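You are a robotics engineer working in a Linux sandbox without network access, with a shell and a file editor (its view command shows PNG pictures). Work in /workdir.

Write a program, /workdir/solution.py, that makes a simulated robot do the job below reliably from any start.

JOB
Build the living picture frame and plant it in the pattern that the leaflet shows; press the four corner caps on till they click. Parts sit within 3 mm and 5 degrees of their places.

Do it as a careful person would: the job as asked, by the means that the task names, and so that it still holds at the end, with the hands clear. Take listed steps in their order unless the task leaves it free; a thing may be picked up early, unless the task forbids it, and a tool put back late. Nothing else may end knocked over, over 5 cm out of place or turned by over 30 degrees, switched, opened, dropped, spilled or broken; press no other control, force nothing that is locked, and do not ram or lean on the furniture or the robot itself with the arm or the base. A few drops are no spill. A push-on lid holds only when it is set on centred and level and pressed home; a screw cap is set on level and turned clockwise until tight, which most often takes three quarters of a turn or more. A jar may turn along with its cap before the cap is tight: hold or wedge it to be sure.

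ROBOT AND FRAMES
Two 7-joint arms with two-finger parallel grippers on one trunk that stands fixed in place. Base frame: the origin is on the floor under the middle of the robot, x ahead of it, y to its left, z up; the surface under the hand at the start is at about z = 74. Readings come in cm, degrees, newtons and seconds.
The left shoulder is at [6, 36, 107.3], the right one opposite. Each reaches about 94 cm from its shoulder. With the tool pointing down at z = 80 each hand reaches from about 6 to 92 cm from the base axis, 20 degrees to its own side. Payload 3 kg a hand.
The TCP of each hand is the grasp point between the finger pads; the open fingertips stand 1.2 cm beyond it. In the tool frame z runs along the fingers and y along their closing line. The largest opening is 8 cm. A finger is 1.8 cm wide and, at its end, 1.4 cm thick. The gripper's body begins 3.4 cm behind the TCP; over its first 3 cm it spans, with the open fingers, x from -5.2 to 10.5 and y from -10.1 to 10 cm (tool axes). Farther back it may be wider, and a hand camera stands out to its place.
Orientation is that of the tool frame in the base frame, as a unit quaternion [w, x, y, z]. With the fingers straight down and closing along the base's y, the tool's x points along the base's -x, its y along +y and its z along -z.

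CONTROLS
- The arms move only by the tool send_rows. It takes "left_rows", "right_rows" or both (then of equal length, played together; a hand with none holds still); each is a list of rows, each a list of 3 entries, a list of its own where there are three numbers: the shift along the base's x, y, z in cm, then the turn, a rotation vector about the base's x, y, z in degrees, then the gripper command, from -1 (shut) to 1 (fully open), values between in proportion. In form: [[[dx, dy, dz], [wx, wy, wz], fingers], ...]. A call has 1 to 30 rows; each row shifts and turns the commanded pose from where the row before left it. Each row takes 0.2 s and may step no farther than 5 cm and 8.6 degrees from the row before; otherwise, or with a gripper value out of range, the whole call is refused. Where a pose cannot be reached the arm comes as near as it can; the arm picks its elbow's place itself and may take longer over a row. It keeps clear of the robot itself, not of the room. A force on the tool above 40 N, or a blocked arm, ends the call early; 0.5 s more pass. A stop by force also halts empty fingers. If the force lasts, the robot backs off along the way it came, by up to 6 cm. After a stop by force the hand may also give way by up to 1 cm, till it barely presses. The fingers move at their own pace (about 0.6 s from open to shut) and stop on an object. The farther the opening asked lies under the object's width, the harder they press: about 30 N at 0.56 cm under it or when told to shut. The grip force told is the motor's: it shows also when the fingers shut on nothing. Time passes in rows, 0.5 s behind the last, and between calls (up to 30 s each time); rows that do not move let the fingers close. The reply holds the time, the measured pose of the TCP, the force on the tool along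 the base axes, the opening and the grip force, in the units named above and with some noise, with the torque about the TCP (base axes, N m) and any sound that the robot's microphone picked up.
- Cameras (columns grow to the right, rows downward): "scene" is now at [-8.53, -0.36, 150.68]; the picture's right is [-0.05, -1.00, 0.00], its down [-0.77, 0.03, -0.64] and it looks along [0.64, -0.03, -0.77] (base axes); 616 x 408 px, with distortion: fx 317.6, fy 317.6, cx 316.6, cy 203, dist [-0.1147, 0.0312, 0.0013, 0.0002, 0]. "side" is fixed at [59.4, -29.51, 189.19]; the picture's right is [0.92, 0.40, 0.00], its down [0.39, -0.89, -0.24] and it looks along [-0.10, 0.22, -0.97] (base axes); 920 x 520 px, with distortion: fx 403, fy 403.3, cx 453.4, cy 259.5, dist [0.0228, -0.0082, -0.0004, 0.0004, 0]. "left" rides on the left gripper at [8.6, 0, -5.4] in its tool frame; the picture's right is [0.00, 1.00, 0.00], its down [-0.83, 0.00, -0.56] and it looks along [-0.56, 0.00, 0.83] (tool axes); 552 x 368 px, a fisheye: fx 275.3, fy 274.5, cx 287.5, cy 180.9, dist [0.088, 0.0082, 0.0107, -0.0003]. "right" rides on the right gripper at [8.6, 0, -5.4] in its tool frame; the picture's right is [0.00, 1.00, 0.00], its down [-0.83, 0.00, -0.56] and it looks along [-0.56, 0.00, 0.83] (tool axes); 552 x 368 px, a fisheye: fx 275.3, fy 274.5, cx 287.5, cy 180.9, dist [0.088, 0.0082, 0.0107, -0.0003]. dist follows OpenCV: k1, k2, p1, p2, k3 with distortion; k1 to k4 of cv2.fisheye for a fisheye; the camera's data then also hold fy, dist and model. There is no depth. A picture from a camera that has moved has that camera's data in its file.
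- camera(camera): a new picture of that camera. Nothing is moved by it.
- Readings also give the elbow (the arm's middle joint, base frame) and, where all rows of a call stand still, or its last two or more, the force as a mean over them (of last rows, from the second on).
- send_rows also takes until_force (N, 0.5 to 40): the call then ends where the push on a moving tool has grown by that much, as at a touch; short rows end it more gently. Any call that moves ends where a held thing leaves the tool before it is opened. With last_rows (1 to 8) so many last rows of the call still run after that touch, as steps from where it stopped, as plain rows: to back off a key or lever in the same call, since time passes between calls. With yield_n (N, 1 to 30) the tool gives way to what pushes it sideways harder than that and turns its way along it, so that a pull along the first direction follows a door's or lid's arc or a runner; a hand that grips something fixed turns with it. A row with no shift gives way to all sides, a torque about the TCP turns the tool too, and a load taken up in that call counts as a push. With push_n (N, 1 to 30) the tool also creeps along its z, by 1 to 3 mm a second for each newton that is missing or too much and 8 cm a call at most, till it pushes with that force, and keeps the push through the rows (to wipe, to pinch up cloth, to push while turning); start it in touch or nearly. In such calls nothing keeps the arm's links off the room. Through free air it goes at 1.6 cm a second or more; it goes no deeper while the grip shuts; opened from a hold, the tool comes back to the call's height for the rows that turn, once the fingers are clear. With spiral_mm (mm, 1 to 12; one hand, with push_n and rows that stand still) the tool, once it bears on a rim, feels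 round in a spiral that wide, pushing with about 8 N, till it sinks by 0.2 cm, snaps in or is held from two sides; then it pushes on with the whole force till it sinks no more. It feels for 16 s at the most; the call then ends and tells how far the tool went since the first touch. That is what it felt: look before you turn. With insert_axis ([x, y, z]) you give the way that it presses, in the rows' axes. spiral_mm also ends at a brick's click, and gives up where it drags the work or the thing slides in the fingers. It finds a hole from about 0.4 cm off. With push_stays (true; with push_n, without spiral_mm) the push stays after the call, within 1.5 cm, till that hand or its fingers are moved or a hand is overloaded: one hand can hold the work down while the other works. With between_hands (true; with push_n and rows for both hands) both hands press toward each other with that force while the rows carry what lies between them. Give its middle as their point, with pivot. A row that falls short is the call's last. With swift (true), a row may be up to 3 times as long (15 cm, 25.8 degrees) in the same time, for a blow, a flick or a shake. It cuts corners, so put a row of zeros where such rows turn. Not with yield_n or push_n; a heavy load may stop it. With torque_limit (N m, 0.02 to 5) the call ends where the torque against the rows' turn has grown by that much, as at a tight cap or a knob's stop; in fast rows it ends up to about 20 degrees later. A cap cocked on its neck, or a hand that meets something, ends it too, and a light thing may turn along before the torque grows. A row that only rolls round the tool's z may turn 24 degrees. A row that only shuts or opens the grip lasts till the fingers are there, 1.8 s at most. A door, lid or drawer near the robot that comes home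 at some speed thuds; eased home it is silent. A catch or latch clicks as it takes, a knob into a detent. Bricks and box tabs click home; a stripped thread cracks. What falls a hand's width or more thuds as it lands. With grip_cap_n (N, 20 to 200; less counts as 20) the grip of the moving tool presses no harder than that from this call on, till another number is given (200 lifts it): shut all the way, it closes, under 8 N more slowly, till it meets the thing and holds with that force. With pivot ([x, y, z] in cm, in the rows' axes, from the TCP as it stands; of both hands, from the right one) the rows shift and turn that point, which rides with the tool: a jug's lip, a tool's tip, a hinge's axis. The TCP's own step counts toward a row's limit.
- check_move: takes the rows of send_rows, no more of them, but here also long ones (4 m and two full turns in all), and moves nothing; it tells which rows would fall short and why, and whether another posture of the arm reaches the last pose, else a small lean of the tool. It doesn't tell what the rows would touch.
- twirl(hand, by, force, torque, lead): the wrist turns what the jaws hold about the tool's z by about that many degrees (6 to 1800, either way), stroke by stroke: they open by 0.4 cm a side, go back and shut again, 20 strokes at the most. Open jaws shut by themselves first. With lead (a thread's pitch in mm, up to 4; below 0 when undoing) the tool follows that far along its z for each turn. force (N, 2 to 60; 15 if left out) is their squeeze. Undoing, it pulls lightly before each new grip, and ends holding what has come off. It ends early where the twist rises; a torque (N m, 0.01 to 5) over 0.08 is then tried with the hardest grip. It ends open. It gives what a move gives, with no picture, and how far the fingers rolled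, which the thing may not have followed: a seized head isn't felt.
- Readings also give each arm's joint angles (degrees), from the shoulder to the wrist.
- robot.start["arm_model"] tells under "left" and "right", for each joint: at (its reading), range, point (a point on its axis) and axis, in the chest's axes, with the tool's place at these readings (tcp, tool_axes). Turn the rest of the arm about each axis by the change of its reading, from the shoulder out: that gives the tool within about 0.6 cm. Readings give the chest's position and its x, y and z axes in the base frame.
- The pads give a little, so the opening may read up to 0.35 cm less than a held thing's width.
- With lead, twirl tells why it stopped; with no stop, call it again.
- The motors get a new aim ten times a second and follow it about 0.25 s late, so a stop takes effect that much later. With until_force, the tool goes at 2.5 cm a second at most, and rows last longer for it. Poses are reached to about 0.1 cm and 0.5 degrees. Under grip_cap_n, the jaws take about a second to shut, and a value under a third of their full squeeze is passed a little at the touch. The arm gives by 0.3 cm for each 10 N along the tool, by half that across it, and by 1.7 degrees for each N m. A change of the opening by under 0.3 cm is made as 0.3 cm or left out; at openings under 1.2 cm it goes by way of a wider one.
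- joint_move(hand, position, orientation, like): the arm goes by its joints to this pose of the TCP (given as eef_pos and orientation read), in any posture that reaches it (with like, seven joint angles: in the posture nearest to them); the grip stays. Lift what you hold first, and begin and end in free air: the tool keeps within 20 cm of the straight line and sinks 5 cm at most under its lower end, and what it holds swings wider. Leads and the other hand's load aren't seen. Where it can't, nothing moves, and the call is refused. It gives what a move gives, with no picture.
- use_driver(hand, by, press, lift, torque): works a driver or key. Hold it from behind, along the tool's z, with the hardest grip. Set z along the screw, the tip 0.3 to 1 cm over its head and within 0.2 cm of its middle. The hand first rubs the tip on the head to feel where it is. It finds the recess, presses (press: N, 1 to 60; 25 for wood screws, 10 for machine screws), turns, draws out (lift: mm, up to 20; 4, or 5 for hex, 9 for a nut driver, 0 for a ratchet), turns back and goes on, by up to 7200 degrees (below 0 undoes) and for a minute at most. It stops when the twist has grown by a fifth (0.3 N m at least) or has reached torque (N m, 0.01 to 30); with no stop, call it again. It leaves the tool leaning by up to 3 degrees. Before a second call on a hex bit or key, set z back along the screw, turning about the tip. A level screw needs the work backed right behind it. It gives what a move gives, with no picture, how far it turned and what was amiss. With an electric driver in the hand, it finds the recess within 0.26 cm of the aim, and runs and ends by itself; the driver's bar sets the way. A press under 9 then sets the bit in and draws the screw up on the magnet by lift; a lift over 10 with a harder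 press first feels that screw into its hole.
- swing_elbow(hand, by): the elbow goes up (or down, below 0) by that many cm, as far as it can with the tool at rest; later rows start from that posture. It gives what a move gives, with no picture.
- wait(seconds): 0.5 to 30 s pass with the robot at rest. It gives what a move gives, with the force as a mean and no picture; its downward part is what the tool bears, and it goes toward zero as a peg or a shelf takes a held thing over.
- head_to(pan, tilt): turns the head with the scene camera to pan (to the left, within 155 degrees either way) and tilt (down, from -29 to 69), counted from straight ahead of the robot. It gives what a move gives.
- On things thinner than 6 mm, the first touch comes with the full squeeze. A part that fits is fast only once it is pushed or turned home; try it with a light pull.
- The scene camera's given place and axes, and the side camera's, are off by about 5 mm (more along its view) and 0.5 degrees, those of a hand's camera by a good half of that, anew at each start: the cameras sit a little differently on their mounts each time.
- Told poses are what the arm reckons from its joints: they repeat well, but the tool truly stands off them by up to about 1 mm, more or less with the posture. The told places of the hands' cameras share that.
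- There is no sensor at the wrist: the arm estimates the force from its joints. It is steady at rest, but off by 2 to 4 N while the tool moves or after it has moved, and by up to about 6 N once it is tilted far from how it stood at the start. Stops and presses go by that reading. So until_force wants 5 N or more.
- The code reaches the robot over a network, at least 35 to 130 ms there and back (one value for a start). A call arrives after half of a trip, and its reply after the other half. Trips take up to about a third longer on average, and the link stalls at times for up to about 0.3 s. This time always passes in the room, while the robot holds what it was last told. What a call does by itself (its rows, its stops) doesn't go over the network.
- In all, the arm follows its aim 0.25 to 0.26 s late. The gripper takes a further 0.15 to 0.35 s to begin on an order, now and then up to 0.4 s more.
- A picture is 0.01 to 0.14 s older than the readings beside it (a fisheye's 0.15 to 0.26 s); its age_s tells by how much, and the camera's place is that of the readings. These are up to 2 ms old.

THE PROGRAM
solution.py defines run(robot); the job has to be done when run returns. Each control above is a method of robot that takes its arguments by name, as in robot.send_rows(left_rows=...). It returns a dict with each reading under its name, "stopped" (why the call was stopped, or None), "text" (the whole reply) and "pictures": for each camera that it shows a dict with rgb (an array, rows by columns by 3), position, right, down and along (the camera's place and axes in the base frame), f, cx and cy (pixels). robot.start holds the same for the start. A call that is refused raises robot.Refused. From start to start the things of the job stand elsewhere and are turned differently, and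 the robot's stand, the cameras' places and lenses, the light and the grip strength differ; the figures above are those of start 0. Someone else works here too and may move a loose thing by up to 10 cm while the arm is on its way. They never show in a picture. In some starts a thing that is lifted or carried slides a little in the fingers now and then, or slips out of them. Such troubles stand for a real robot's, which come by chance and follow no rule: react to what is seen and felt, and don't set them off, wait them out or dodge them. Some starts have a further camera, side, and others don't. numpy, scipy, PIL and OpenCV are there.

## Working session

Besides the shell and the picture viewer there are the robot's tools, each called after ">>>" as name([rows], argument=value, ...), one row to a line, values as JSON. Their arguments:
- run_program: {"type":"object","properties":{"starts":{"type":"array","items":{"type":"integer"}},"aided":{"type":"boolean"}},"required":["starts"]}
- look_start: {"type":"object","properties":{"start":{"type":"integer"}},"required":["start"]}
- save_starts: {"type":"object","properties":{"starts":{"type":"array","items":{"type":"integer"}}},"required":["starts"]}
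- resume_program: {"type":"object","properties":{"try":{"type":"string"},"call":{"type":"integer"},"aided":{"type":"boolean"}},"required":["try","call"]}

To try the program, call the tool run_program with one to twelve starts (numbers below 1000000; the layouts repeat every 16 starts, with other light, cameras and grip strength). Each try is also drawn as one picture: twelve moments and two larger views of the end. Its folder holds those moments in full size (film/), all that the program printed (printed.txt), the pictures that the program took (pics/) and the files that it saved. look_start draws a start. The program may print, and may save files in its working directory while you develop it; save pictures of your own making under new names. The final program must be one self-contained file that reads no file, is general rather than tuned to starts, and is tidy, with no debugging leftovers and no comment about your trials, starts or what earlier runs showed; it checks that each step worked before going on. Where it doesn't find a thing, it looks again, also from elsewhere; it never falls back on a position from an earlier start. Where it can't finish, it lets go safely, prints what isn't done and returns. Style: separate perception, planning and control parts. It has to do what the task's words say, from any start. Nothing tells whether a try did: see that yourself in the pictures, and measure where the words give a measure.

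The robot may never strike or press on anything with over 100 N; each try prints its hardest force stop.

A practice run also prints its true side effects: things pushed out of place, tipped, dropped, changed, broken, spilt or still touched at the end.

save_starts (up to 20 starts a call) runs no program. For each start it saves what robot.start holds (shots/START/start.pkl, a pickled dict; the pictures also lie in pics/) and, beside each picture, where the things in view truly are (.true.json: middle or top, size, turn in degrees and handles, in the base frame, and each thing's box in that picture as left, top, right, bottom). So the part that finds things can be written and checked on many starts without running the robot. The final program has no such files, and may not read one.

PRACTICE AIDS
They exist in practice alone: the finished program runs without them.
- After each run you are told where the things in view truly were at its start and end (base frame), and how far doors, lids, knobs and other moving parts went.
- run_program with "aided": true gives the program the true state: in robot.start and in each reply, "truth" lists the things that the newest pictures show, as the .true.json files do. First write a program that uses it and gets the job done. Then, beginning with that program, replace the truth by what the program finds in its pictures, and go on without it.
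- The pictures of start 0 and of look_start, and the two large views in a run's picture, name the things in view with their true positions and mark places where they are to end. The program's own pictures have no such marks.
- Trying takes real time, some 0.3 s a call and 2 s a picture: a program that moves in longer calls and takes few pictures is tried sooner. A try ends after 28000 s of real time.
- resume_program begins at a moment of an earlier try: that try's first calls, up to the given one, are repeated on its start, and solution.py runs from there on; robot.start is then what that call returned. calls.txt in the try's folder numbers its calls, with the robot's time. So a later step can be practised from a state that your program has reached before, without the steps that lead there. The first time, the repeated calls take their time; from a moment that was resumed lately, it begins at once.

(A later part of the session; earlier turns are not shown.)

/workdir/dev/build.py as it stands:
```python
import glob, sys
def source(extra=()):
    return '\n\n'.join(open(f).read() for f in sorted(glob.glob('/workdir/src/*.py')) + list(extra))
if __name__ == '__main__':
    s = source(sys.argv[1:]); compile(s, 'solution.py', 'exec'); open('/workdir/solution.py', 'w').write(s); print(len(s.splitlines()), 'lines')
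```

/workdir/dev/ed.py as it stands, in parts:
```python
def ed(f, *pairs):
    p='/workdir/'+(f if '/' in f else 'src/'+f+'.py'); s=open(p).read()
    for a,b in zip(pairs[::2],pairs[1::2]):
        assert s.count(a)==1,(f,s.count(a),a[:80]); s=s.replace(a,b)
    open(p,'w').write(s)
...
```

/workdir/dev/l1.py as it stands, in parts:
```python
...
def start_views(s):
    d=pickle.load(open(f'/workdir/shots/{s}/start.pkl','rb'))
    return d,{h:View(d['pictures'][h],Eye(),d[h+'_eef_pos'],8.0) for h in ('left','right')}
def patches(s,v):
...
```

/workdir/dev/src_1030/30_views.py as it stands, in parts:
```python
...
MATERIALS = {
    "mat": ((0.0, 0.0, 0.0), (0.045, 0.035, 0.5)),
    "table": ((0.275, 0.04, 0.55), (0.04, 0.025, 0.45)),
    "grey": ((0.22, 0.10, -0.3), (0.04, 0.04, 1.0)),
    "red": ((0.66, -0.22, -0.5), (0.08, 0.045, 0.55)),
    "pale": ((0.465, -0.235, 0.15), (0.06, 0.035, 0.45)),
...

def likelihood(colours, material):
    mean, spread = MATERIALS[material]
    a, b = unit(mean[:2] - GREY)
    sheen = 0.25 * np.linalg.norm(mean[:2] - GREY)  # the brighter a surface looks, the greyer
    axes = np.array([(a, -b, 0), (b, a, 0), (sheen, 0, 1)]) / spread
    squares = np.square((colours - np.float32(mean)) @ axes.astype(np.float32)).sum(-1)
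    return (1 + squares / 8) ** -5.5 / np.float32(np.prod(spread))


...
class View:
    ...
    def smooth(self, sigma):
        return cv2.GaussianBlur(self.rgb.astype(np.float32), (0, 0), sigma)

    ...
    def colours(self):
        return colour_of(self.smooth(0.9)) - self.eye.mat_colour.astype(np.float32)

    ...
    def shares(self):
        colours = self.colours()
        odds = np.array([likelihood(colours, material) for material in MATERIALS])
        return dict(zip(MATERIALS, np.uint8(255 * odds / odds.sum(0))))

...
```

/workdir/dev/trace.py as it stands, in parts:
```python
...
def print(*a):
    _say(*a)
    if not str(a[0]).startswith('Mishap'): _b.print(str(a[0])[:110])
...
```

```bash
cd /workdir; cat src/80_job.py; cat dev/trace.py; cat dev/k5.py dev/l1.py dev/env.py
```

```text
# ======================================================================
# The job
# ======================================================================

TRIES_PER_SLOT = 16
# Where each hand looks on its own side of the board: x, y outwards, the yaw outwards and the pitch.
SURVEY = ((-13, 25, 0, 20), (-12, 43, 40, 15), (3, 43, -30, 15), (21, 42, 0, 5), (20, 30, -25, 0), (4, 26, 45, 10))


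class Unfinished(Exception):
    """The job cannot be taken any further."""


def find_board(robot):
    """The board's rough pose, from the head's camera; the head turns while it is not in sight."""
    picture = robot.start["pictures"]["scene"]
    for pan, tilt in ((0, 45), (15, 55), (-15, 55), (0, 35), (None, None)):
        if (board := spot_board(View(picture, Eye()))) is not None:
            return board
        if pan is not None:
            robot.head_to(pan=pan, tilt=tilt)
            picture = robot.camera(camera="scene")["pictures"]["scene"]
    raise Unfinished("the base board is not to be seen")


class Job:
    def __init__(self, robot):
        self.arms = [Arm(robot, "left"), Arm(robot, "right")]
        self.bench = Bench(find_board(robot))
        self.scene = Scene(self.bench)
        self.hands = Hands(self.arms, self.scene)
        self.doubts = []        # places that need a new look

    # ---------------------------------------------------------------- getting to know the place

    def measure_board(self, arm):
        """Finds the board exactly with this hand, by sight and by touch; gives its pose and the pictures."""
        views = []
        for start in (0, 25, -25):
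            views += self.hands.look_around(arm, self.bench.board[:3, 3], 25, start)
            if views and (board := calibrate_on_board(self.bench.board, views)) is not None:
                self.bench.site = self.bench.board = board
                if (level := self.hands.touch_board(arm, board)) is not None:
                    board = calibrate_on_board(raised(board, level - board[2, 3]), views, level_known=True)
                    if board is not None:
                        self.bench.site = self.bench.board = board
                        return board, views
        raise Unfinished(f"the {arm.name} hand cannot make out the base board")

    def read_leaflet(self, arm):
        for x, y, z, span, yaw in ((17, -14, 4, 22, 0), (18, -12, 5, 27, 10), (22, 0, 11, 34, 0), (18, 12, 5, 26, 0)):
            for view in self.hands.look_at(arm, carry(self.bench.site, np.array([x, y, z])), span, yaw, -10):
                if pattern := read_pattern(self.bench.leaflet, view):
                    return pattern
        raise Unfinished("the leaflet's pattern cannot be read")

    def survey_side(self, arm, turned=0):
        side = arm.reach.side
        return [view for x, y, yaw, pitch in SURVEY for view in self.hands.look_at(
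            arm, carry(self.bench.site, np.array([x, side * y, 0])), 29, side * (yaw + turned), pitch)]

    def search_side(self, arm, views):
        corners = carry(self.bench.site, np.array([(-25, arm.reach.side * y, 0) for y in (-15, 59)]))[:, :2]
        self.scene.search(views, corners.min(0), corners.max(0) + (58, 0))

    def prepare(self):
        left, right = self.arms
        boards, views = {}, {}
        for arm in self.arms:
            boards[arm], views[arm] = self.measure_board(arm)
            views[arm] += self.survey_side(arm)
        left.bias = (boards[left] - boards[right])[:3, 3]
        self.scene.adopt(self.read_leaflet(right))
        self.bench.mat = measure_mat(self.bench.site, views[left] + views[right])
        for arm in (right, left):
            self.search_side(arm, views[arm])
        self.search_everywhere(30)
        for part in self.scene.parts:
            if part.kind in (LONG_DIVIDER, SHORT_DIVIDER) and part.tilt < 10:
                self.bench.add_stand(part)

    def search_near(self, place, turned=0):
        """Looks again at the parts round a place, and for missing ones there."""
        target = np.r_[place[:2], self.bench.level]
        arm = self.hands.nearest(target)
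        views = self.hands.look_around(arm, target, 26, turned)
        if len(views) > 1:
            if distance(shift(target), self.bench.board) < 16:
                board = self.scene.board_among(views, self.hands.board_for(arm))
                self.scene.move_board(self.bench.board if board is None else shift(-arm.bias) @ board)
            self.scene.search(views, target[:2] - 19, target[:2] + 19)

    def search_everywhere(self, turned):
        """Looks over the whole bench as long as a part is missing."""
        for arm in self.arms if self.scene.missing(PLUG) else self.arms[::-1]:
            if any(map(self.scene.missing, KINDS)):
                views = self.survey_side(arm, turned) + self.hands.look_around(arm, self.bench.board[:3, 3], 28, turned)
                self.search_side(arm, views)

    # ---------------------------------------------------------------- building

    def transfer(self, plan, wary):
        hands, first, last = self.hands, plan.legs[0], plan.legs[-1]
        first_tool, goal_on_board = first.tool_at(plan.part), inverse(self.bench.board) @ last.goal
        hands.make_ready(first.arm)
        try:
            hands.pick(first, plan.part, wary)
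        except Mishap:
            first.arm.reach.setbacks.append(first_tool)
            raise
        if len(plan.legs) > 1:
            hands.hand_over(*plan.legs, plan.part)
        if plan.slot:
            hands.put_in(last.arm, plan.slot, goal_on_board)
        else:
            hands.set_down(last.arm, last.goal)
            self.doubt(plan.part.place, plan.part)

    def press(self, plan):
        plan.slot.presses += 1
        if self.hands.press(plan) and plan.slot.part:
            plan.slot.clicked = True
        else:
            plan.slot.part = None
            self.doubt(plan.part.place, plan.part)

    def doubt(self, place, part=None):
        """Notes a place for a new look, and that a part's pose is no longer known."""
        self.scene.forget(part)
        if place is not None and all(np.linalg.norm((place - other)[:2]) > 5 for other in self.doubts):
            self.doubts.append(place)

    def free_hand(self, arm):
        """Takes a hand up out of the way, and lays down what it still holds."""
        if not arm.load and arm.opening < min(arm.width + 0.3, 8.0):
            arm.set_opening(min(arm.width + 0.9, 8.0))
        low = self.bench.level + CARRY_LEVEL - arm.body.moved(arm.pose).corners()[..., 2].min()
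        if low > 1:
            self.hands.back_off(arm, low)
        if part := arm.load:
            self.hands.lift_clear(arm)
            self.hands.lay_down(arm)
            self.doubt(part.place, part)

    def take_stock(self, turned):
        """Frees the hands and clears up what is in doubt."""
        for arm in sorted(self.arms, key=lambda arm: bool(arm.load)):
            self.free_hand(arm)
        if self.doubts:
            while self.doubts:
                self.search_near(self.doubts.pop(), turned)
            self.search_everywhere(turned)

    def advance(self):
        """Works on until what is left to do changes, getting over mishaps on the way."""
        slots, wary = self.scene.open_slots, True
        for attempt in range(TRIES_PER_SLOT):
            turned = (0, 20, -20, 35)[attempt // 2 % 4]
            try:
                if attempt:
                    self.take_stock(turned)
                if self.scene.open_slots == slots:
                    plan = plan_next(self.scene, self.arms)
                    if isinstance(plan, Transfer):
                        self.transfer(plan, wary)
                    elif plan:
                        self.press(plan)
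                    else:
                        self.doubt_parts_for(slots)
            except Mishap as mishap:
                print(f"Mishap: {mishap}.")
                self.doubt(mishap.place, mishap.lost)
                wary = wary and not isinstance(mishap, Stranger)
            else:
                if self.scene.open_slots != slots:
                    return
        raise Unfinished(f"no way was found to put in the {slots[0]}")

    def doubt_parts_for(self, slots):
        """With no plan for these slots, their parts may lie otherwise than thought."""
        self.doubt(self.bench.board[:3, 3])
        for part in self.scene.loose:
            if any(slot.takes(part) for slot in slots):
                self.doubt(part.place, part)

    def build(self):
        for _ in range(2 * len(self.scene.slots)):
            if self.scene.open_slots:
                self.advance()
        if self.scene.open_slots:
            raise Unfinished("parts keep coming out of their places")

    def withdraw(self):
        for arm, step in itertools.product(self.arms * 2, (self.free_hand, self.hands.park)):
            try:
                step(arm)
            except Mishap as mishap:
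                print(f"Mishap: {mishap}.")


def run(robot):
    job = None
    try:
        job = Job(robot)
        job.prepare()
        job.build()
        print("The frame is built and planted.")
    except (Unfinished, Mishap, robot.Refused) as reason:
        undone = [str(slot) for slot in job.scene.slots if not slot.done] if job else []
        print(f"Stopped, because {reason}. Not in place: {'; '.join(undone) or 'any of the parts'}.")
    if job:
        job.withdraw()
# ---- development tracer (never part of the final file)
import pickle as _pickle, time as _time, resource as _resource, traceback as _traceback
np.set_printoptions(precision=2, suppress=True, linewidth=200)
class _Logged:
    def __init__(s, robot):
        s.r, s.start, s.Refused, s.n, s.pics, s.t, s.truth = robot, robot.start, robot.Refused, 0, 0, 0.0, None
        s.f = open('log.pkl', 'wb') if 'REPLAY' not in globals() else None
        s.dump(('start', {}, robot.start))
    def dump(s, e):
        r = {k: v for k, v in e[2].items() if k != 'text'}; r['text'] = '\n'.join(l for l in e[2].get('text', '').splitlines() if 'heard' in l or e[0] == 'check_move')
        if 'pictures' in r: r['pictures'] = {c: {k: v for k, v in p.items() if k != 'rgb'} for c, p in r['pictures'].items()}
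        if s.f: _pickle.dump((e[0], e[1], r), s.f); s.f.flush()
    def __getattr__(s, name):
        def call(**kw):
            r = getattr(s.r, name)(**kw); s.n += 1; s.pics += name == 'camera'; s.t = r.get('time', s.t)
            if name == 'camera': s.truth = r.get('truth')
            s.dump((name, kw, r))
            if 'spiral_mm' in kw: _say('  spiral', r.get('stopped'), [l for l in r['text'].splitlines() if not l.startswith(('left_', 'right_', 'chest', 'head', 'time'))])
            heard = [l for l in r.get('text', '').splitlines() if 'heard' in l]
            if heard or (r.get('stopped') and 'as much as was asked' not in r['stopped']): _say('!!', heard, r.get('stopped'))
            return r
        return call
_R = None; _J = None
import builtins as _b, sys as _sys
_out = open('trace.txt', 'w') if 'REPLAY' not in globals() else _sys.stdout
def _say(*a): _b.print('[%d p%d %.0fs]' % (_R.n, _R.pics, _R.t), *a, file=_out, flush=True)
def print(*a):
    _say(*a)
    if not str(a[0]).startswith('Mishap'): _b.print(str(a[0])[:110])
def _six(p): return np.r_[p[:3, 3], rotation_vector(p)]
class _P(_pickle.Pickler):
    def persistent_id(s, o):
        if isinstance(o, type) and o in (Scene, Bench, Part, Slot, Boxes): return ('class', o.__name__)
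        if isinstance(o, Kind): return ('kind', o.name)
        if isinstance(o, View): return ('view', o.pic, o.args, o.eye.correction.tolist(), o.eye.mat_colour.tolist())
_snaps = open('snaps.pkl', 'wb')
def _keep(name, *a):
    import io; b = io.BytesIO(); _P(b).dump(a); _pickle.dump((name, _R.n, _R.pics, b.getvalue()), _snaps); _snaps.flush()
def _wrap(owner, name, before=None, after=None):
    get, put = (owner.get, owner.__setitem__) if isinstance(owner, dict) else (lambda n: getattr(owner, n), lambda n, v: setattr(owner, n, v))
    f = get(name)
    def g(*a, **k):
        t = _time.process_time(); b = before(*a, **k) if before else None
        r = f(*a, **k)
        if after: after(r, b, _time.process_time() - t, *a, **k)
        return r
    put(name, g)
def _leg(l, part):
    a, b, r = l.tool_at(part), l.goal @ l.grasp, l.arm.reach
    return f'{l.arm.name[0]} c{l.cost:.1f} o{l.opening:.1f} k{l.skew:.0f} g{l.grasp[:3,3].round(1).tolist()} yaw {r.yaw_and_roll(a)[0]:.0f}>{r.yaw_and_roll(b)[0]:.0f} tilt {angle_between(a[:3,2],-Z):.0f}>{angle_between(b[:3,2],-Z):.0f}'
def _part(p): return f'{p.plant} {p.kind.name} {p.place.round(1).tolist()} t{p.tilt:.0f}'.strip()
_G = globals()
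_wrap(_G, 'calibrate_on_board', after=lambda r, b, t, g, v, **k: _say('cal', None if r is None else _six(r), _six(v[0].eye.correction), len(v)))
_wrap(_G, 'measure_mat', after=lambda r, *a: _say('mat', r))
_wrap(_G, 'read_pattern', after=lambda r, *a: _say('pattern', r))
def _plan(r): return [None] if r is None else [_part(r.part), '->', r.slot, *([_leg(l, r.part) for l in r.legs] if isinstance(r, Transfer) else ['PRESS'])]
_wrap(_G, 'plan_next', after=lambda r, b, t, *a: _say('PLAN %.1fs' % t, *_plan(r)))
_wrap(_G, 'plan_next', lambda s, arms: _keep('plan', s))
def _tag(v, b, t, a): v.pic, v.args = _R.pics, (a.pose[:3, 3].tolist(), a.width)
_wrap(Arm, 'look', after=_tag)
for _n in ('search', 'track', 'track_held', 'board_in', 'board_among', 'examine', 'stranger_near'): _wrap(Scene, _n, lambda *a, _n=_n: _keep(_n, *a))
_wrap(Scene, 'board_among', after=lambda r, b, t, s, v, bd: _say('  among %.1fs' % t, None if r is None else _six(inverse(bd) @ r)[[0, 1, 5]]))
_wrap(Scene, 'search', lambda s, *a: list(s.parts), lambda r, b, t, s, *a: _say('search %.1fs' % t, 'dropped', [_part(p) for p in b if p not in s.parts], 'new', [_part(p) for p in s.parts if p not in b], 'missing', [k.name for k in KINDS if s.missing(k)], 'MB', _resource.getrusage(0).ru_maxrss // 1024))
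_wrap(Scene, 'track', lambda s, p, *a: p.pose, lambda r, b, t, s, p, v, *a: _say('  track', r, _six(inverse(b) @ p.pose), 'sup %.2f' % agreement(p.kind, p.pose, [v], s.blockers(p))))
_wrap(Scene, 'track_held', lambda s, p, *a: p.pose, lambda r, b, t, s, p, v, bl: _say('  held', _six(inverse(v.tool) @ p.pose @ inverse(b) @ v.tool), 'sup %.2f' % agreement(p.kind, p.pose, [v], bl.grown(-.05))))
_wrap(Scene, 'board_in', after=lambda r, b, t, s, v, bd, u=Boxes(): _say('  board', None if r is None else _six(inverse(bd) @ r)[[0, 1, 5]], '%.2f' % agreement(s.assembly, bd if r is None else r, v, u + boxes_of(p for p in s.parts if p in s.loose or not p.kind.is_slat).grown(.25)), _six(inverse(s.bench.site) @ s.bench.board)[[0, 1, 5]]))
_wrap(Scene, 'examine', after=lambda r, b, t, s, slot, p, v, bd: _say('  examine', r, len(v), (p.pose - bd @ slot.pose)[:3, 3], np.array(slot.misfit(bd, p.pose))))
_wrap(Arm, 'take_hold', after=lambda r, b, t, a, p, w: _say('  hold %.2f' % a.width))
_wrap(Hands, 'line_up', after=lambda r, b, t, h, a, *x: _say('  lined', (a.load.pose - r)[:2, 3], rotation_vector(a.load.pose @ inverse(r))))
_wrap(Hands, 'lower_into', after=lambda r, b, t, h, a, g, *x, **k: _say('  rise %.2f' % a.rise_over(g), (a.load.pose - g)[:2, 3], 'F', a.force))
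_wrap(Arm, 'unwind', after=lambda r, b, t, a, g: _say('  unwind', a.name, a.winding))
_wrap(Arm, 'raise_elbow', lambda a: a.winding, lambda r, b, t, a: _say('  elbow', a.name, b, a.winding))
_wrap(Hands, 'touch_board', after=lambda r, *a: _say('touch', r))
_run = run
def run(robot):
    global _R
    _R = _Logged(robot)
    try:
        _run(_R)
        if 'truth' in robot.start: _R.camera(camera='scene')
    except Exception as e:
        _say(_traceback.format_exc()); _b.print('CRASH', repr(e)[:150])
    finally: _say('END cpu %.0f' % _time.process_time(), 'MB', _resource.getrusage(0).ru_maxrss // 1024)
from env import *
def views_of(run,hand,first,last):
    L=read_log(run); eye=Eye(); out=[]; k=0; prev=None
    for name,kw,r in L:
        if name=='camera':
            k+=1
            if first<=k<=last and kw['camera']==hand:
                p=r['pictures'][hand]; p['rgb']=cv2.imread(p['file'])[:,:,::-1]; out.append(View(p,eye,prev[hand+'_eef_pos'],prev[hand+'_grip_width']))
        else: prev=r
    return out
def scores(guess,views):
    learn_mat_colour(guess,views); eye=views[0].eye
    pose = fit_pose(BOARD, guess, views, (2, 2, 0.01, 0.03, 0.03, 5), borders=(30, 18, 10, 6), edges=(), calibrate=True)
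    pose = fit_pose(BOARD, pose, views, (1, 1, 1, 0.03, 0.03, 2),(5, 4), (3, 2, 1.5, 1.5), calibrate=True)
    return pose, np.array([support(BOARD,pose,views),agreement(BOARD,pose,views,Boxes()),filling(BOARD,pose,views,Boxes())])
if __name__=='__main__':
  for run in sorted(glob.glob('/workdir/runs/02[023]_*')):
    s=int(run.split('start')[1]); b=true_board(s); o=[]
    for hand,a,z in (('left',1,4),('right',11,14)):
        v=views_of(run,hand,a,z)
        if v: pose,sc=scores(b,v); o.append(sc); v[0].eye.correction=np.eye(4); o.append(scores(b@shift(5,8,0)@turn(Z,20),v)[1])
    print(run[14:],*o)
  v=views_of('/workdir/runs/023_start41','right',11,14); pose,sc=scores(true_board(41),v)
  ims=[draw(x,[(BOARD,pose)],1) for x in v[:2]]; cv2.imwrite('/tmp/a.png',np.vstack([np.hstack(ims),np.hstack([classmap(x) for x in v[:2]])]))
from env import *
S=sorted(int(os.path.basename(d)) for d in glob.glob('/workdir/shots/*'))
def start_views(s):
    d=pickle.load(open(f'/workdir/shots/{s}/start.pkl','rb'))
    return d,{h:View(d['pictures'][h],Eye(),d[h+'_eef_pos'],8.0) for h in ('left','right')}
def patches(s,v):
    b=true_board(s); out={}
    parts=[Part(k,p) for k,p,n,t in true_parts(s)]; bl=boxes_of(parts).grown(1.0)
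    def get(pts,bl=Boxes()):
        pts=pts.reshape(-1,3); pts=pts[v.shows(pts,bl)]; return sample(v.smooth(1.5),v.project(pts))
    out['board']=get(plane_grid(b,6,11,.7),bl)
    out['mat']=get(plane_grid(b@shift(-3,0,-1.2),16,40,1.),bl+BOARD.solid.moved(b).grown(1.5))
    out['red']=np.concatenate([get(plane_grid(p.pose@shift(0,0,2),5,.2,.4)) for p in parts if p.kind in(LONG_SIDE,SHORT_SIDE)])
    return out
if __name__=='__main__':
  rows=[]
  for s in S:
    d,V=start_views(s); bd=spot_board(View(d['pictures']['scene'],Eye())); err=99 if bd is None else distance(bd,true_board(s))
    for h,v in V.items():
        P=patches(s,v)
        if len(P['board'])<20 or len(P['mat'])<20: continue
        m=np.median(colour_of(P['mat']),0); b=np.median(colour_of(P['board']),0)
        rows.append([s,h=='right',err,*m,*(b-m),(P['board'][:,0]>248).mean(),np.median(P['board'][:,0]),v.grain])
  R=np.array(rows); pickle.dump(R,open('l1.pkl','wb')); print(len(R)); names='s right spot mat_r mat_b mat_g d_r d_b d_g clip boardR grain'.split()
  for i,n in enumerate(names):
    if i<2: continue
    o=np.argsort(R[:,i]); f=lambda o:' '.join('%d%s:%.2f'%(R[j,0],'LR'[int(R[j,1])],R[j,i]) for j in o)
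    print(n,'| low',f(o[:4]),'| med %.2f'%np.median(R[:,i]),'| high',f(o[-6:]))
import os
os.environ['OMP_NUM_THREADS']='1'; os.environ['OPENBLAS_NUM_THREADS']='1'
import sys, glob, pickle, json, time
sys.path.insert(0,'/workdir/dev')
for _f in sorted(glob.glob('/workdir/src/*.py')): exec(compile(open(_f).read(), _f, 'exec'), globals())
from mont import mont
np.set_printoptions(precision=2, suppress=True, linewidth=190)
def load_view(f, eyes):
    d = pickle.load(open(f,'rb')); h,p = list(d['pictures'].items())[0]
    if h=='scene': return View(p, eyes.setdefault(h,Eye()))
    return View(p, eyes.setdefault(h,Eye()), d['last'][h+'_eef_pos'], d['last'][h+'_grip_width'])
def truth(s): return json.load(open(f'/workdir/shots/{s%16}/pics/000_scene.true.json'))['things']
def true_board(s):
    c=[t for t in truth(s) if t['name']=='long divider'][0]['centre']; return shift(c[0]+15.5,c[1],76.1)
def draw(view, items, scale=2, blockers=None, gamma=0.75):
    im = cv2.resize((255*(view.rgb[:,:,::-1]/255.)**gamma).astype(np.uint8),None,fx=scale,fy=scale,interpolation=cv2.INTER_CUBIC)
    for kind,pose in items:
        t = Trace(kind,pose,view,blockers or Boxes())
        for p,o in zip(t.pixels,t.outline): cv2.circle(im,tuple(np.round((p+.5)*scale-.5).astype(int).tolist()),1,(255,0,255) if o else (255,255,0),-1)
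    return im
def six(p): return np.r_[p[:3,3], rotation_vector(p)]
STARTS=[17,18,19,20,21,25,27,30,31]
def kind_of(name):
    return LONG_SIDE if name=='long frame side' else SHORT_SIDE if name=='short frame side' else LONG_DIVIDER if name=='long divider' else SHORT_DIVIDER if name=='short divider' else PLUG if 'plug' in name else None
def true_parts(s):
    out=[]
    for t in truth(s):
        k=kind_of(t['name'])
        if k is None: continue
        p=shift(t['centre'])@turn(Z,t['yaw'])
        if k is PLUG: p=p@shift(0,0,1.5-t['size'][2]/2)
        out.append((k,p,t['name'],t['tilt']))
    return out
def calibrated(s):
    cal=pickle.load(open('/workdir/dev/cal.pkl','rb')); eyes={'left':Eye(),'right':Eye()}
    eyes['left'].correction=cal[s,'L'][1]; eyes['right'].correction=cal[s,'R'][1]
    eyes['left'].mat_colour=cal[s,'L'][2]; eyes['right'].mat_colour=cal[s,'R'][2]
    return eyes, cal[s,'R'][0]
PAL=dict(mat=(0,90,0),table=(230,230,230),grey=(130,130,130),red=(0,0,255),pale=(0,170,255),soil=(0,0,0),brass=(255,255,0),gold=(0,255,255),green=(100,255,100),blue=(255,80,0),purple=(255,0,200))
def classmap(v): return np.uint8(np.clip(sum(v.material(m)[...,None]*PAL[m] for m in MATERIALS),0,255))
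def DEBUG(*a): pass
def perr(kind,a,b):
    d=inverse(a)@b; ang=min(np.linalg.norm(rotation_vector(d@t)) for t in kind.twins); return np.r_[b[:3,3]-a[:3,3],ang]
def png_view(f, eye, opening):
    d=json.load(open(f[:-3]+'json')); d['rgb']=cv2.imread(f)[:,:,::-1]; v=View(d,eye)
    return View(d,eye,(v.told@inverse(CAMERA_MOUNT))[:3,3],opening)
def crop(view, items, point, half=45, scale=5, blockers=None):
    im=draw(view,items,scale,blockers); c=(view.project(np.asarray(point))*scale).astype(int); h=half*scale
    im=cv2.copyMakeBorder(im,h,h,h,h,0); c=np.clip(c,0,np.array(im.shape[1::-1])-2*h); return im[c[1]:c[1]+2*h,c[0]:c[0]+2*h]
def read_log(run):
    run=run if '/' in run else glob.glob(f'/workdir/runs/{run}*')[-1]
    out=[]; f=open(run+'/log.pkl','rb')
    while True:
        try: out.append(pickle.load(f))
        except EOFError: break
    fs=sorted(glob.glob(run+'/pics/*.png'),key=lambda f:int(os.path.basename(f).split('_')[0])); fs=[f for f in fs if not os.path.basename(f).startswith('000_')]
    for n,(name,kw,r) in enumerate(out):
        for c,p in (r.get('pictures') or {}).items():
            p['file']=run+f'/pics/000_{c}.png' if n==0 else fs.pop(0) if fs else None
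    return out

import io
def snaps(run, name=None):
    """yields (name, call, pic, loader); loader() gives the call's arguments"""
    run='/workdir/runs/'+run; f=open(run+'/snaps.pkl','rb')
    fs=sorted(glob.glob(run+'/pics/*.png'),key=lambda f:int(os.path.basename(f).split('_')[0])); fs=[x for x in fs if not os.path.basename(x).startswith('000_')]
    class U(pickle.Unpickler):
        def persistent_load(s,p):
            if p[0]=='class': return globals()[p[1]]
            if p[0]=='kind': return {k.name:k for k in KINDS+(BOARD,)}[p[1]]
            e=Eye(); e.correction=np.array(p[3]); e.mat_colour=np.array(p[4]); x=fs[p[1]-1]
            d=json.load(open(x[:-3]+'json')); d['rgb']=cv2.imread(x)[:,:,::-1]; v=View(d,e,*p[2]); v.pic=p[1]; v.file=x; return v
    while True:
        try: n,c,p,b=pickle.load(f)
        except EOFError: return
        if name is None or n==name: yield n,c,p,(lambda b=b: U(io.BytesIO(b)).load())
```

```bash
cd /workdir/dev; time python3 k5.py; python3 l1.py
```

```text
020_start37 [0.97 0.99 0.97] [0.14 0.27 0.57] [0.96 0.98 0.96] [0.13 0.26 0.56]
020_start38 [0.89 0.99 0.83] [0.15 0.3  0.34] [0.93 0.98 0.9 ] [0.14 0.29 0.4 ]
020_start41 [0.81 0.97 0.7 ] [0.14 0.33 0.29] [0.61 0.99 0.37] [0.18 0.34 0.18]
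020_start45 [0.95 0.99 0.95] [0.12 0.22 0.52] [0.97 0.99 0.97] [0.53 0.41 0.69]
020_start46 [0.95 0.97 0.95] [0.58 0.45 0.73] [0.96 0.99 0.96] [0.96 0.99 0.96]
020_start47 [0.85 0.94 0.95] [0.15 0.31 0.45] [0.96 0.99 0.96] [0.57 0.44 0.73]
022_start35 [0.96 0.99 0.95] [0.13 0.25 0.5 ] [0.97 0.99 0.97] [0.13 0.25 0.57]
022_start39 [0.95 0.99 0.95] [0.55 0.5  0.71] [0.96 0.99 0.96] [0.57 0.49 0.72]
022_start41 [0.81 0.98 0.7 ] [0.14 0.34 0.3 ] [0.67 0.97 0.47] [0.28 0.41 0.28]
022_start42 [0.95 0.99 0.95] [0.13 0.24 0.47] [0.95 0.98 0.95] [0.1  0.21 0.49]
022_start44 [0.95 0.99 0.95] [0.15 0.26 0.62] [0.96 0.99 0.96] [0.14 0.27 0.55]
022_start46 [0.95 0.99 0.95] [0.14 0.29 0.45] [0.96 0.99 0.96] [0.54 0.42 0.7 ]
023_start32 [0.96 0.98 0.96] [0.58 0.49 0.75] [0.96 0.99 0.97] [0.14 0.3  0.47]
023_start33 [0.96 0.99 0.97] [0.19 0.35 0.64] [0.96 0.99 0.97] [0.15 0.3  0.46]
023_start34 [0.96 0.98 0.96] [0.13 0.26 0.61] [0.97 0.98 0.96] [0.14 0.28 0.49]
023_start36 [0.93 0.98 0.94] [0.55 0.49 0.71] [0.93 0.98 0.92] [0.54 0.46 0.68]
023_start41 [0.81 0.99 0.7 ] [0.13 0.34 0.29] [0.62 0.98 0.37] [0.31 0.48 0.31]
023_start44 [0.95 0.99 0.96] [0.14 0.25 0.61] [0.96 0.99 0.96] [0.15 0.27 0.57]
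152
spot | low 5L:0.00 5R:0.00 11R:0.00 11L:0.00 | med 0.71 | high 144L:1.80 144R:1.80 146R:2.00 146L:2.00 113R:2.24 113L:2.24
mat_r | low 0R:-0.34 123L:-0.29 109L:-0.27 135L:-0.26 | med -0.19 | high 131L:-0.12 0L:-0.12 41L:-0.12 1R:-0.12 128L:-0.11 41R:-0.09
mat_b | low 0L:-0.27 128L:-0.27 131R:-0.26 131L:-0.26 | med -0.17 | high 123L:-0.10 0R:-0.10 138L:-0.10 3L:-0.09 109R:-0.08 109L:-0.07
mat_g | low 1R:4.10 116R:4.13 155R:4.27 105R:4.30 | med 4.69 | high 152L:5.10 119R:5.10 14L:5.11 103L:5.14 41L:5.16 103R:5.20
d_r | low 41R:0.23 103R:0.26 119R:0.31 7R:0.33 | med 0.45 | high 121L:0.51 123L:0.51 4L:0.51 109L:0.51 8L:0.51 146L:0.52
d_b | low 121L:-0.29 8L:-0.28 4L:-0.27 11L:-0.27 | med -0.23 | high 143R:-0.14 9R:-0.13 152R:-0.12 119R:-0.12 103R:-0.09 7R:-0.08
d_g | low 116L:-0.14 1L:-0.14 14L:-0.14 0L:-0.14 | med 0.24 | high 113R:0.54 138R:0.55 41R:0.58 121R:0.61 1R:0.63 133R:0.65
clip | low 0L:0.00 0R:0.00 1L:0.00 1R:0.00 | med 0.00 | high 152R:0.34 7R:0.37 2R:0.39 107R:0.56 103R:0.67 41R:0.88
boardR | low 155L:103.88 126L:105.89 112L:113.90 109L:120.39 | med 181.83 | high 119R:241.51 41L:242.43 7R:244.25 103R:250.00 107R:250.51 41R:253.78
grain | low 112L:0.95 114L:0.98 137R:1.00 123L:1.00 | med 1.51 | high 140R:2.30 12L:2.32 112R:2.34 101R:2.34 107R:2.34 152R:2.51
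real	0m21.368s
user	0m20.843s
sys	0m0.468s
```

View /tmp/a.png

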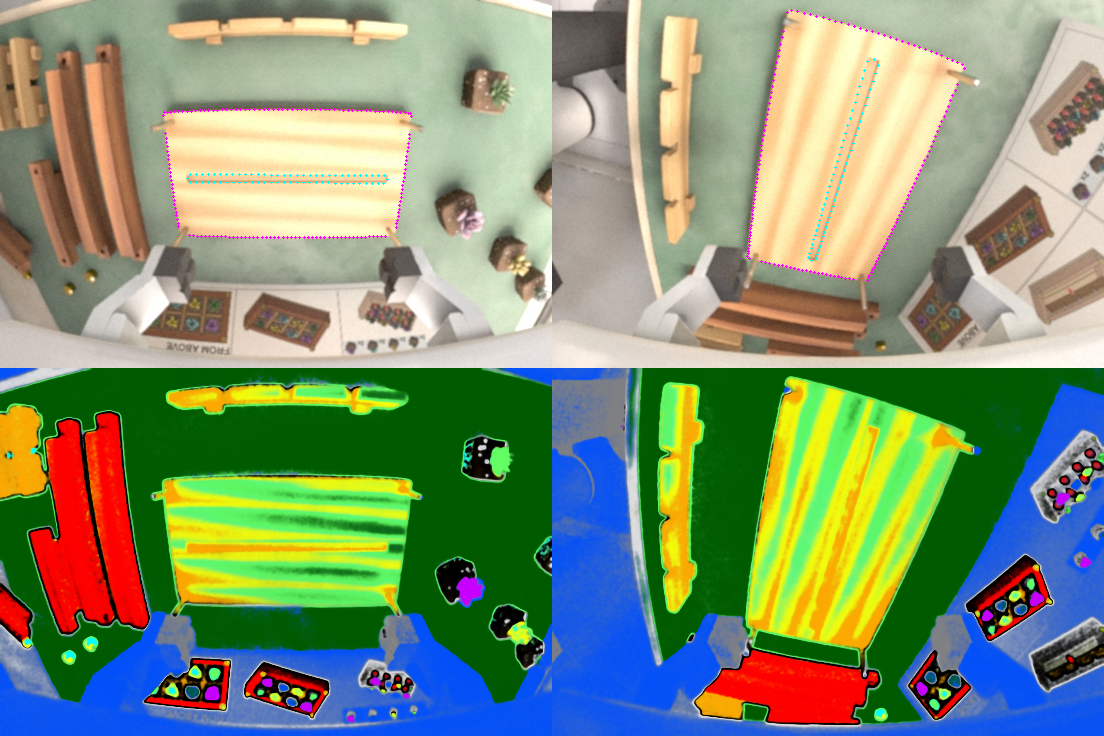

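```bash
cd /workdir/dev; cat > l2.py <<'E'
from l1 import *
for s in (41,103,107,7,119,152,2,33%16,116):
    d,V=start_views(s); v=V['right']; P=patches(s,v); b=P['board']; m=np.median(P['mat'],0)
    o=np.argsort(b[:,2]); print(s,'mat',m.round(),'board',*[np.median(x,0).round().astype(int) for x in np.array_split(b[o],5)], 'hand',np.median(v.rgb[-12:,200:350].reshape(-1,3),0), 'red',np.median(P['red'],0).round() if len(P['red']) else '')
E
python3 l2.py
```

```text
41 mat [114. 124. 104.] board [242 202 140] [253 213 148] [254 222 158] [254 233 168] [255 244 180] hand [168. 158. 152.] red [192. 138. 111.]
103 mat [152. 180. 153.] board [235 200 146] [250 218 166] [251 226 174] [253 237 186] [251 245 199] hand [189. 187. 179.] red [211. 142.  98.]
107 mat [107. 130. 107.] board [222 171 111] [242 188 124] [249 198 131] [254 214 144] [254 232 161] hand [174. 174. 166.] red [170. 117.  86.]
7 mat [125. 147. 131.] board [214 181 145] [237 200 163] [244 209 171] [251 220 180] [254 231 190] hand [133. 121. 110.] red [173. 123.  99.]
119 mat [147. 163. 138.] board [214 174 127] [236 190 140] [242 200 149] [246 212 160] [248 228 178] hand [121. 119. 115.] red [174. 115.  83.]
152 mat [106. 122.  98.] board [210 161 110] [228 177 125] [239 190 136] [252 209 149] [254 233 174] hand [175. 176. 166.] red [178. 115.  83.]
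2 mat [105. 124. 106.] board [196 146  97] [215 163 110] [230 178 120] [254 201 132] [255 234 163] hand [173. 172. 173.] red [161. 105.  76.]
1 mat [53. 59. 49.] board [123  87  58] [140  99  66] [159 112  75] [176 127  83] [199 143  94] hand [148. 139. 135.] red [130.  78.  54.]
116 mat [48. 61. 50.] board [102  74  48] [114  86  57] [122  92  61] [133 101  68] [150 119  80] hand [152.  153.5 147.5] red [96. 62. 44.]
```

```bash
cd /workdir/dev; cat ed.py; python3 - <<'E'
from ed import *
ed('30_views','''def likelihood(colours, material):
    mean, spread = MATERIALS[material]
''','''def likelihood(colours, burnt, material):
    """Where red, or red and green, are burnt out, they may in truth be as bright as the material would have them."""
    mean, spread = MATERIALS[material]
    offsets = colours - np.float32(mean)
    offsets[burnt[..., 0] & (offsets[..., 0] < 0), 0] = 0
    offsets[burnt[..., 1] & (offsets[..., 1] > 0), 1] = 0
''')
ed('30_views','''np.square((colours - np.float32(mean)) @ axes''','''np.square(offsets @ axes''')
ed('30_views','''        colours = self.colours()
        odds = np.array([likelihood(colours, material) for material in MATERIALS])''','''        colours, bright = self.colours(), self.smooth(0.9) > (247, 245, 225)
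        burnt = bright[..., :2] & ~bright[..., 2:]
        odds = np.array([likelihood(colours, burnt, material) for material in MATERIALS])''')
E
python3 k5.py | grep -E "41|36"
```

```text
def ed(f, *pairs):
    p='/workdir/'+(f if '/' in f else 'src/'+f+'.py'); s=open(p).read()
    for a,b in zip(pairs[::2],pairs[1::2]):
        assert s.count(a)==1,(f,s.count(a),a[:80]); s=s.replace(a,b)
    open(p,'w').write(s)
def between(f,a,b,new):
    p='/workdir/'+(f if '/' in f else 'src/'+f+'.py'); s=open(p).read(); assert s.count(a)==1,(f,s.count(a),a); i=s.index(a); j=s.index(b,i+1) if b else len(s)
    open(p,'w').write(s[:i]+new+s[j:])
020_start41 [0.85 0.97 0.78] [0.14 0.34 0.39] [0.81 0.99 0.72] [0.16 0.39 0.35]
020_start45 [0.95 0.99 0.95] [0.12 0.22 0.52] [0.97 0.99 0.97] [0.53 0.41 0.69]
022_start41 [0.84 0.98 0.76] [0.15 0.35 0.37] [0.81 0.97 0.72] [0.16 0.36 0.37]
023_start36 [0.93 0.98 0.94] [0.55 0.49 0.71] [0.93 0.98 0.92] [0.54 0.46 0.68]
023_start41 [0.85 0.99 0.78] [0.14 0.35 0.38] [0.81 0.98 0.73] [0.16 0.38 0.35]
```

View /tmp/a.png

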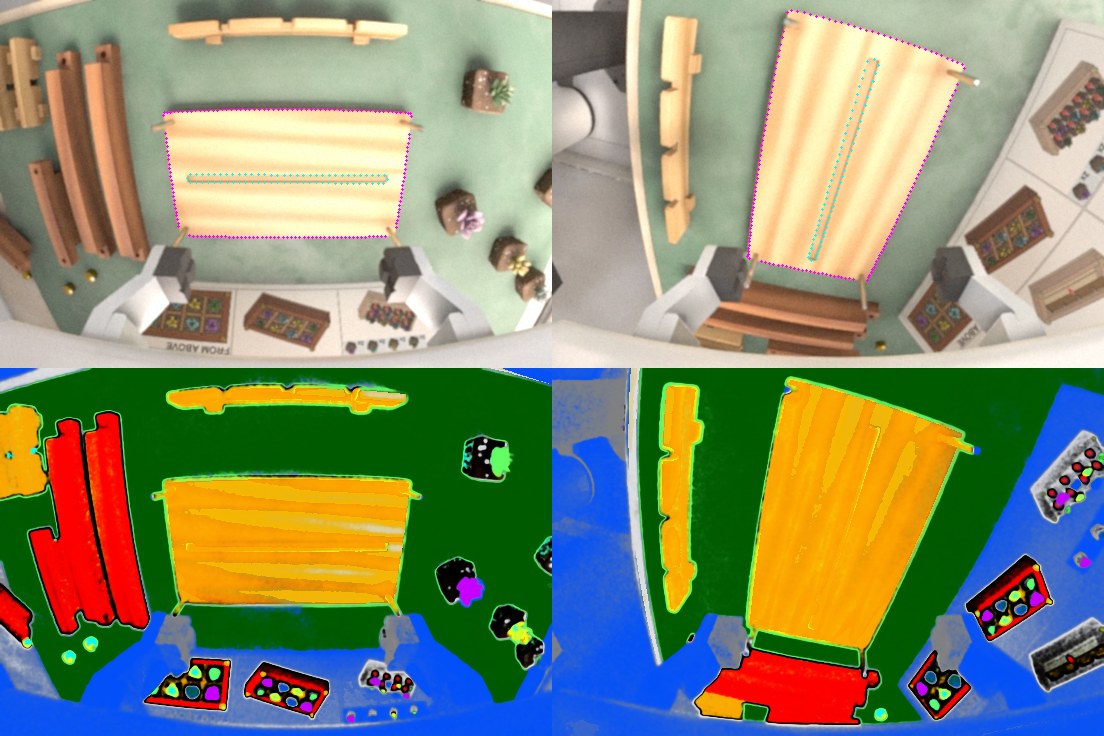

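```bash
cd /workdir; python3 dev/build.py dev/trace.py; python3 dev/lint.py; cat dev/replay.py | head -30; timeout 200 python3 dev/replay.py 023_start32 2>&1 | tail -5; tail -3 /tmp/replay/trace.txt
```

```text
2490 lines
unknown attrs set()
unused set()
unused local seat_cap {'slot'}
unused local lower_plug {'slot'}
# usage: replay.py RUN  -- runs the present solution.py against a logged run (smoke test); output in /tmp/replay
import sys, os, runpy, numpy as np, cv2
sys.path.insert(0,'/workdir/dev')
from env import read_log
L=read_log('/workdir/runs/'+sys.argv[1])
def full(r):
    for p in (r.get('pictures') or {}).values():
        if p.get('file') and os.path.exists(p['file']): p['rgb']=cv2.imread(p['file'])[:,:,::-1]
    return r
class R:
    class Refused(Exception): pass
    start=full(L[0][2]); n=0
    def __getattr__(s,name):
        def call(**kw):
            R.n+=1
            if R.n>=len(L) or L[R.n][0]!=name: raise SystemExit(f'diverged at {R.n} of {len(L)}: {name}')
            return full(dict(L[R.n][2]))
        return call
os.makedirs('/tmp/replay',exist_ok=True); os.chdir('/tmp/replay')
runpy.run_path('/workdir/solution.py')['run'](R())
diverged at 205 of 660: send_rows
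[203 p41 323s]   examine True 1 [-0.05 -0.02 -0.  ] [0.05 0.23]
[203 p41 323s] PLAN 3.5s cap [60.5, -48.8, 75.6] t0 -> cap at x 6.4, y 12.2 of the board r c1.3 o4.0 k0 g[-0.0, 0.0, 0.8] yaw -14>30 tilt 0>0
[204 p41 331s] END cpu 39 MB 299
```

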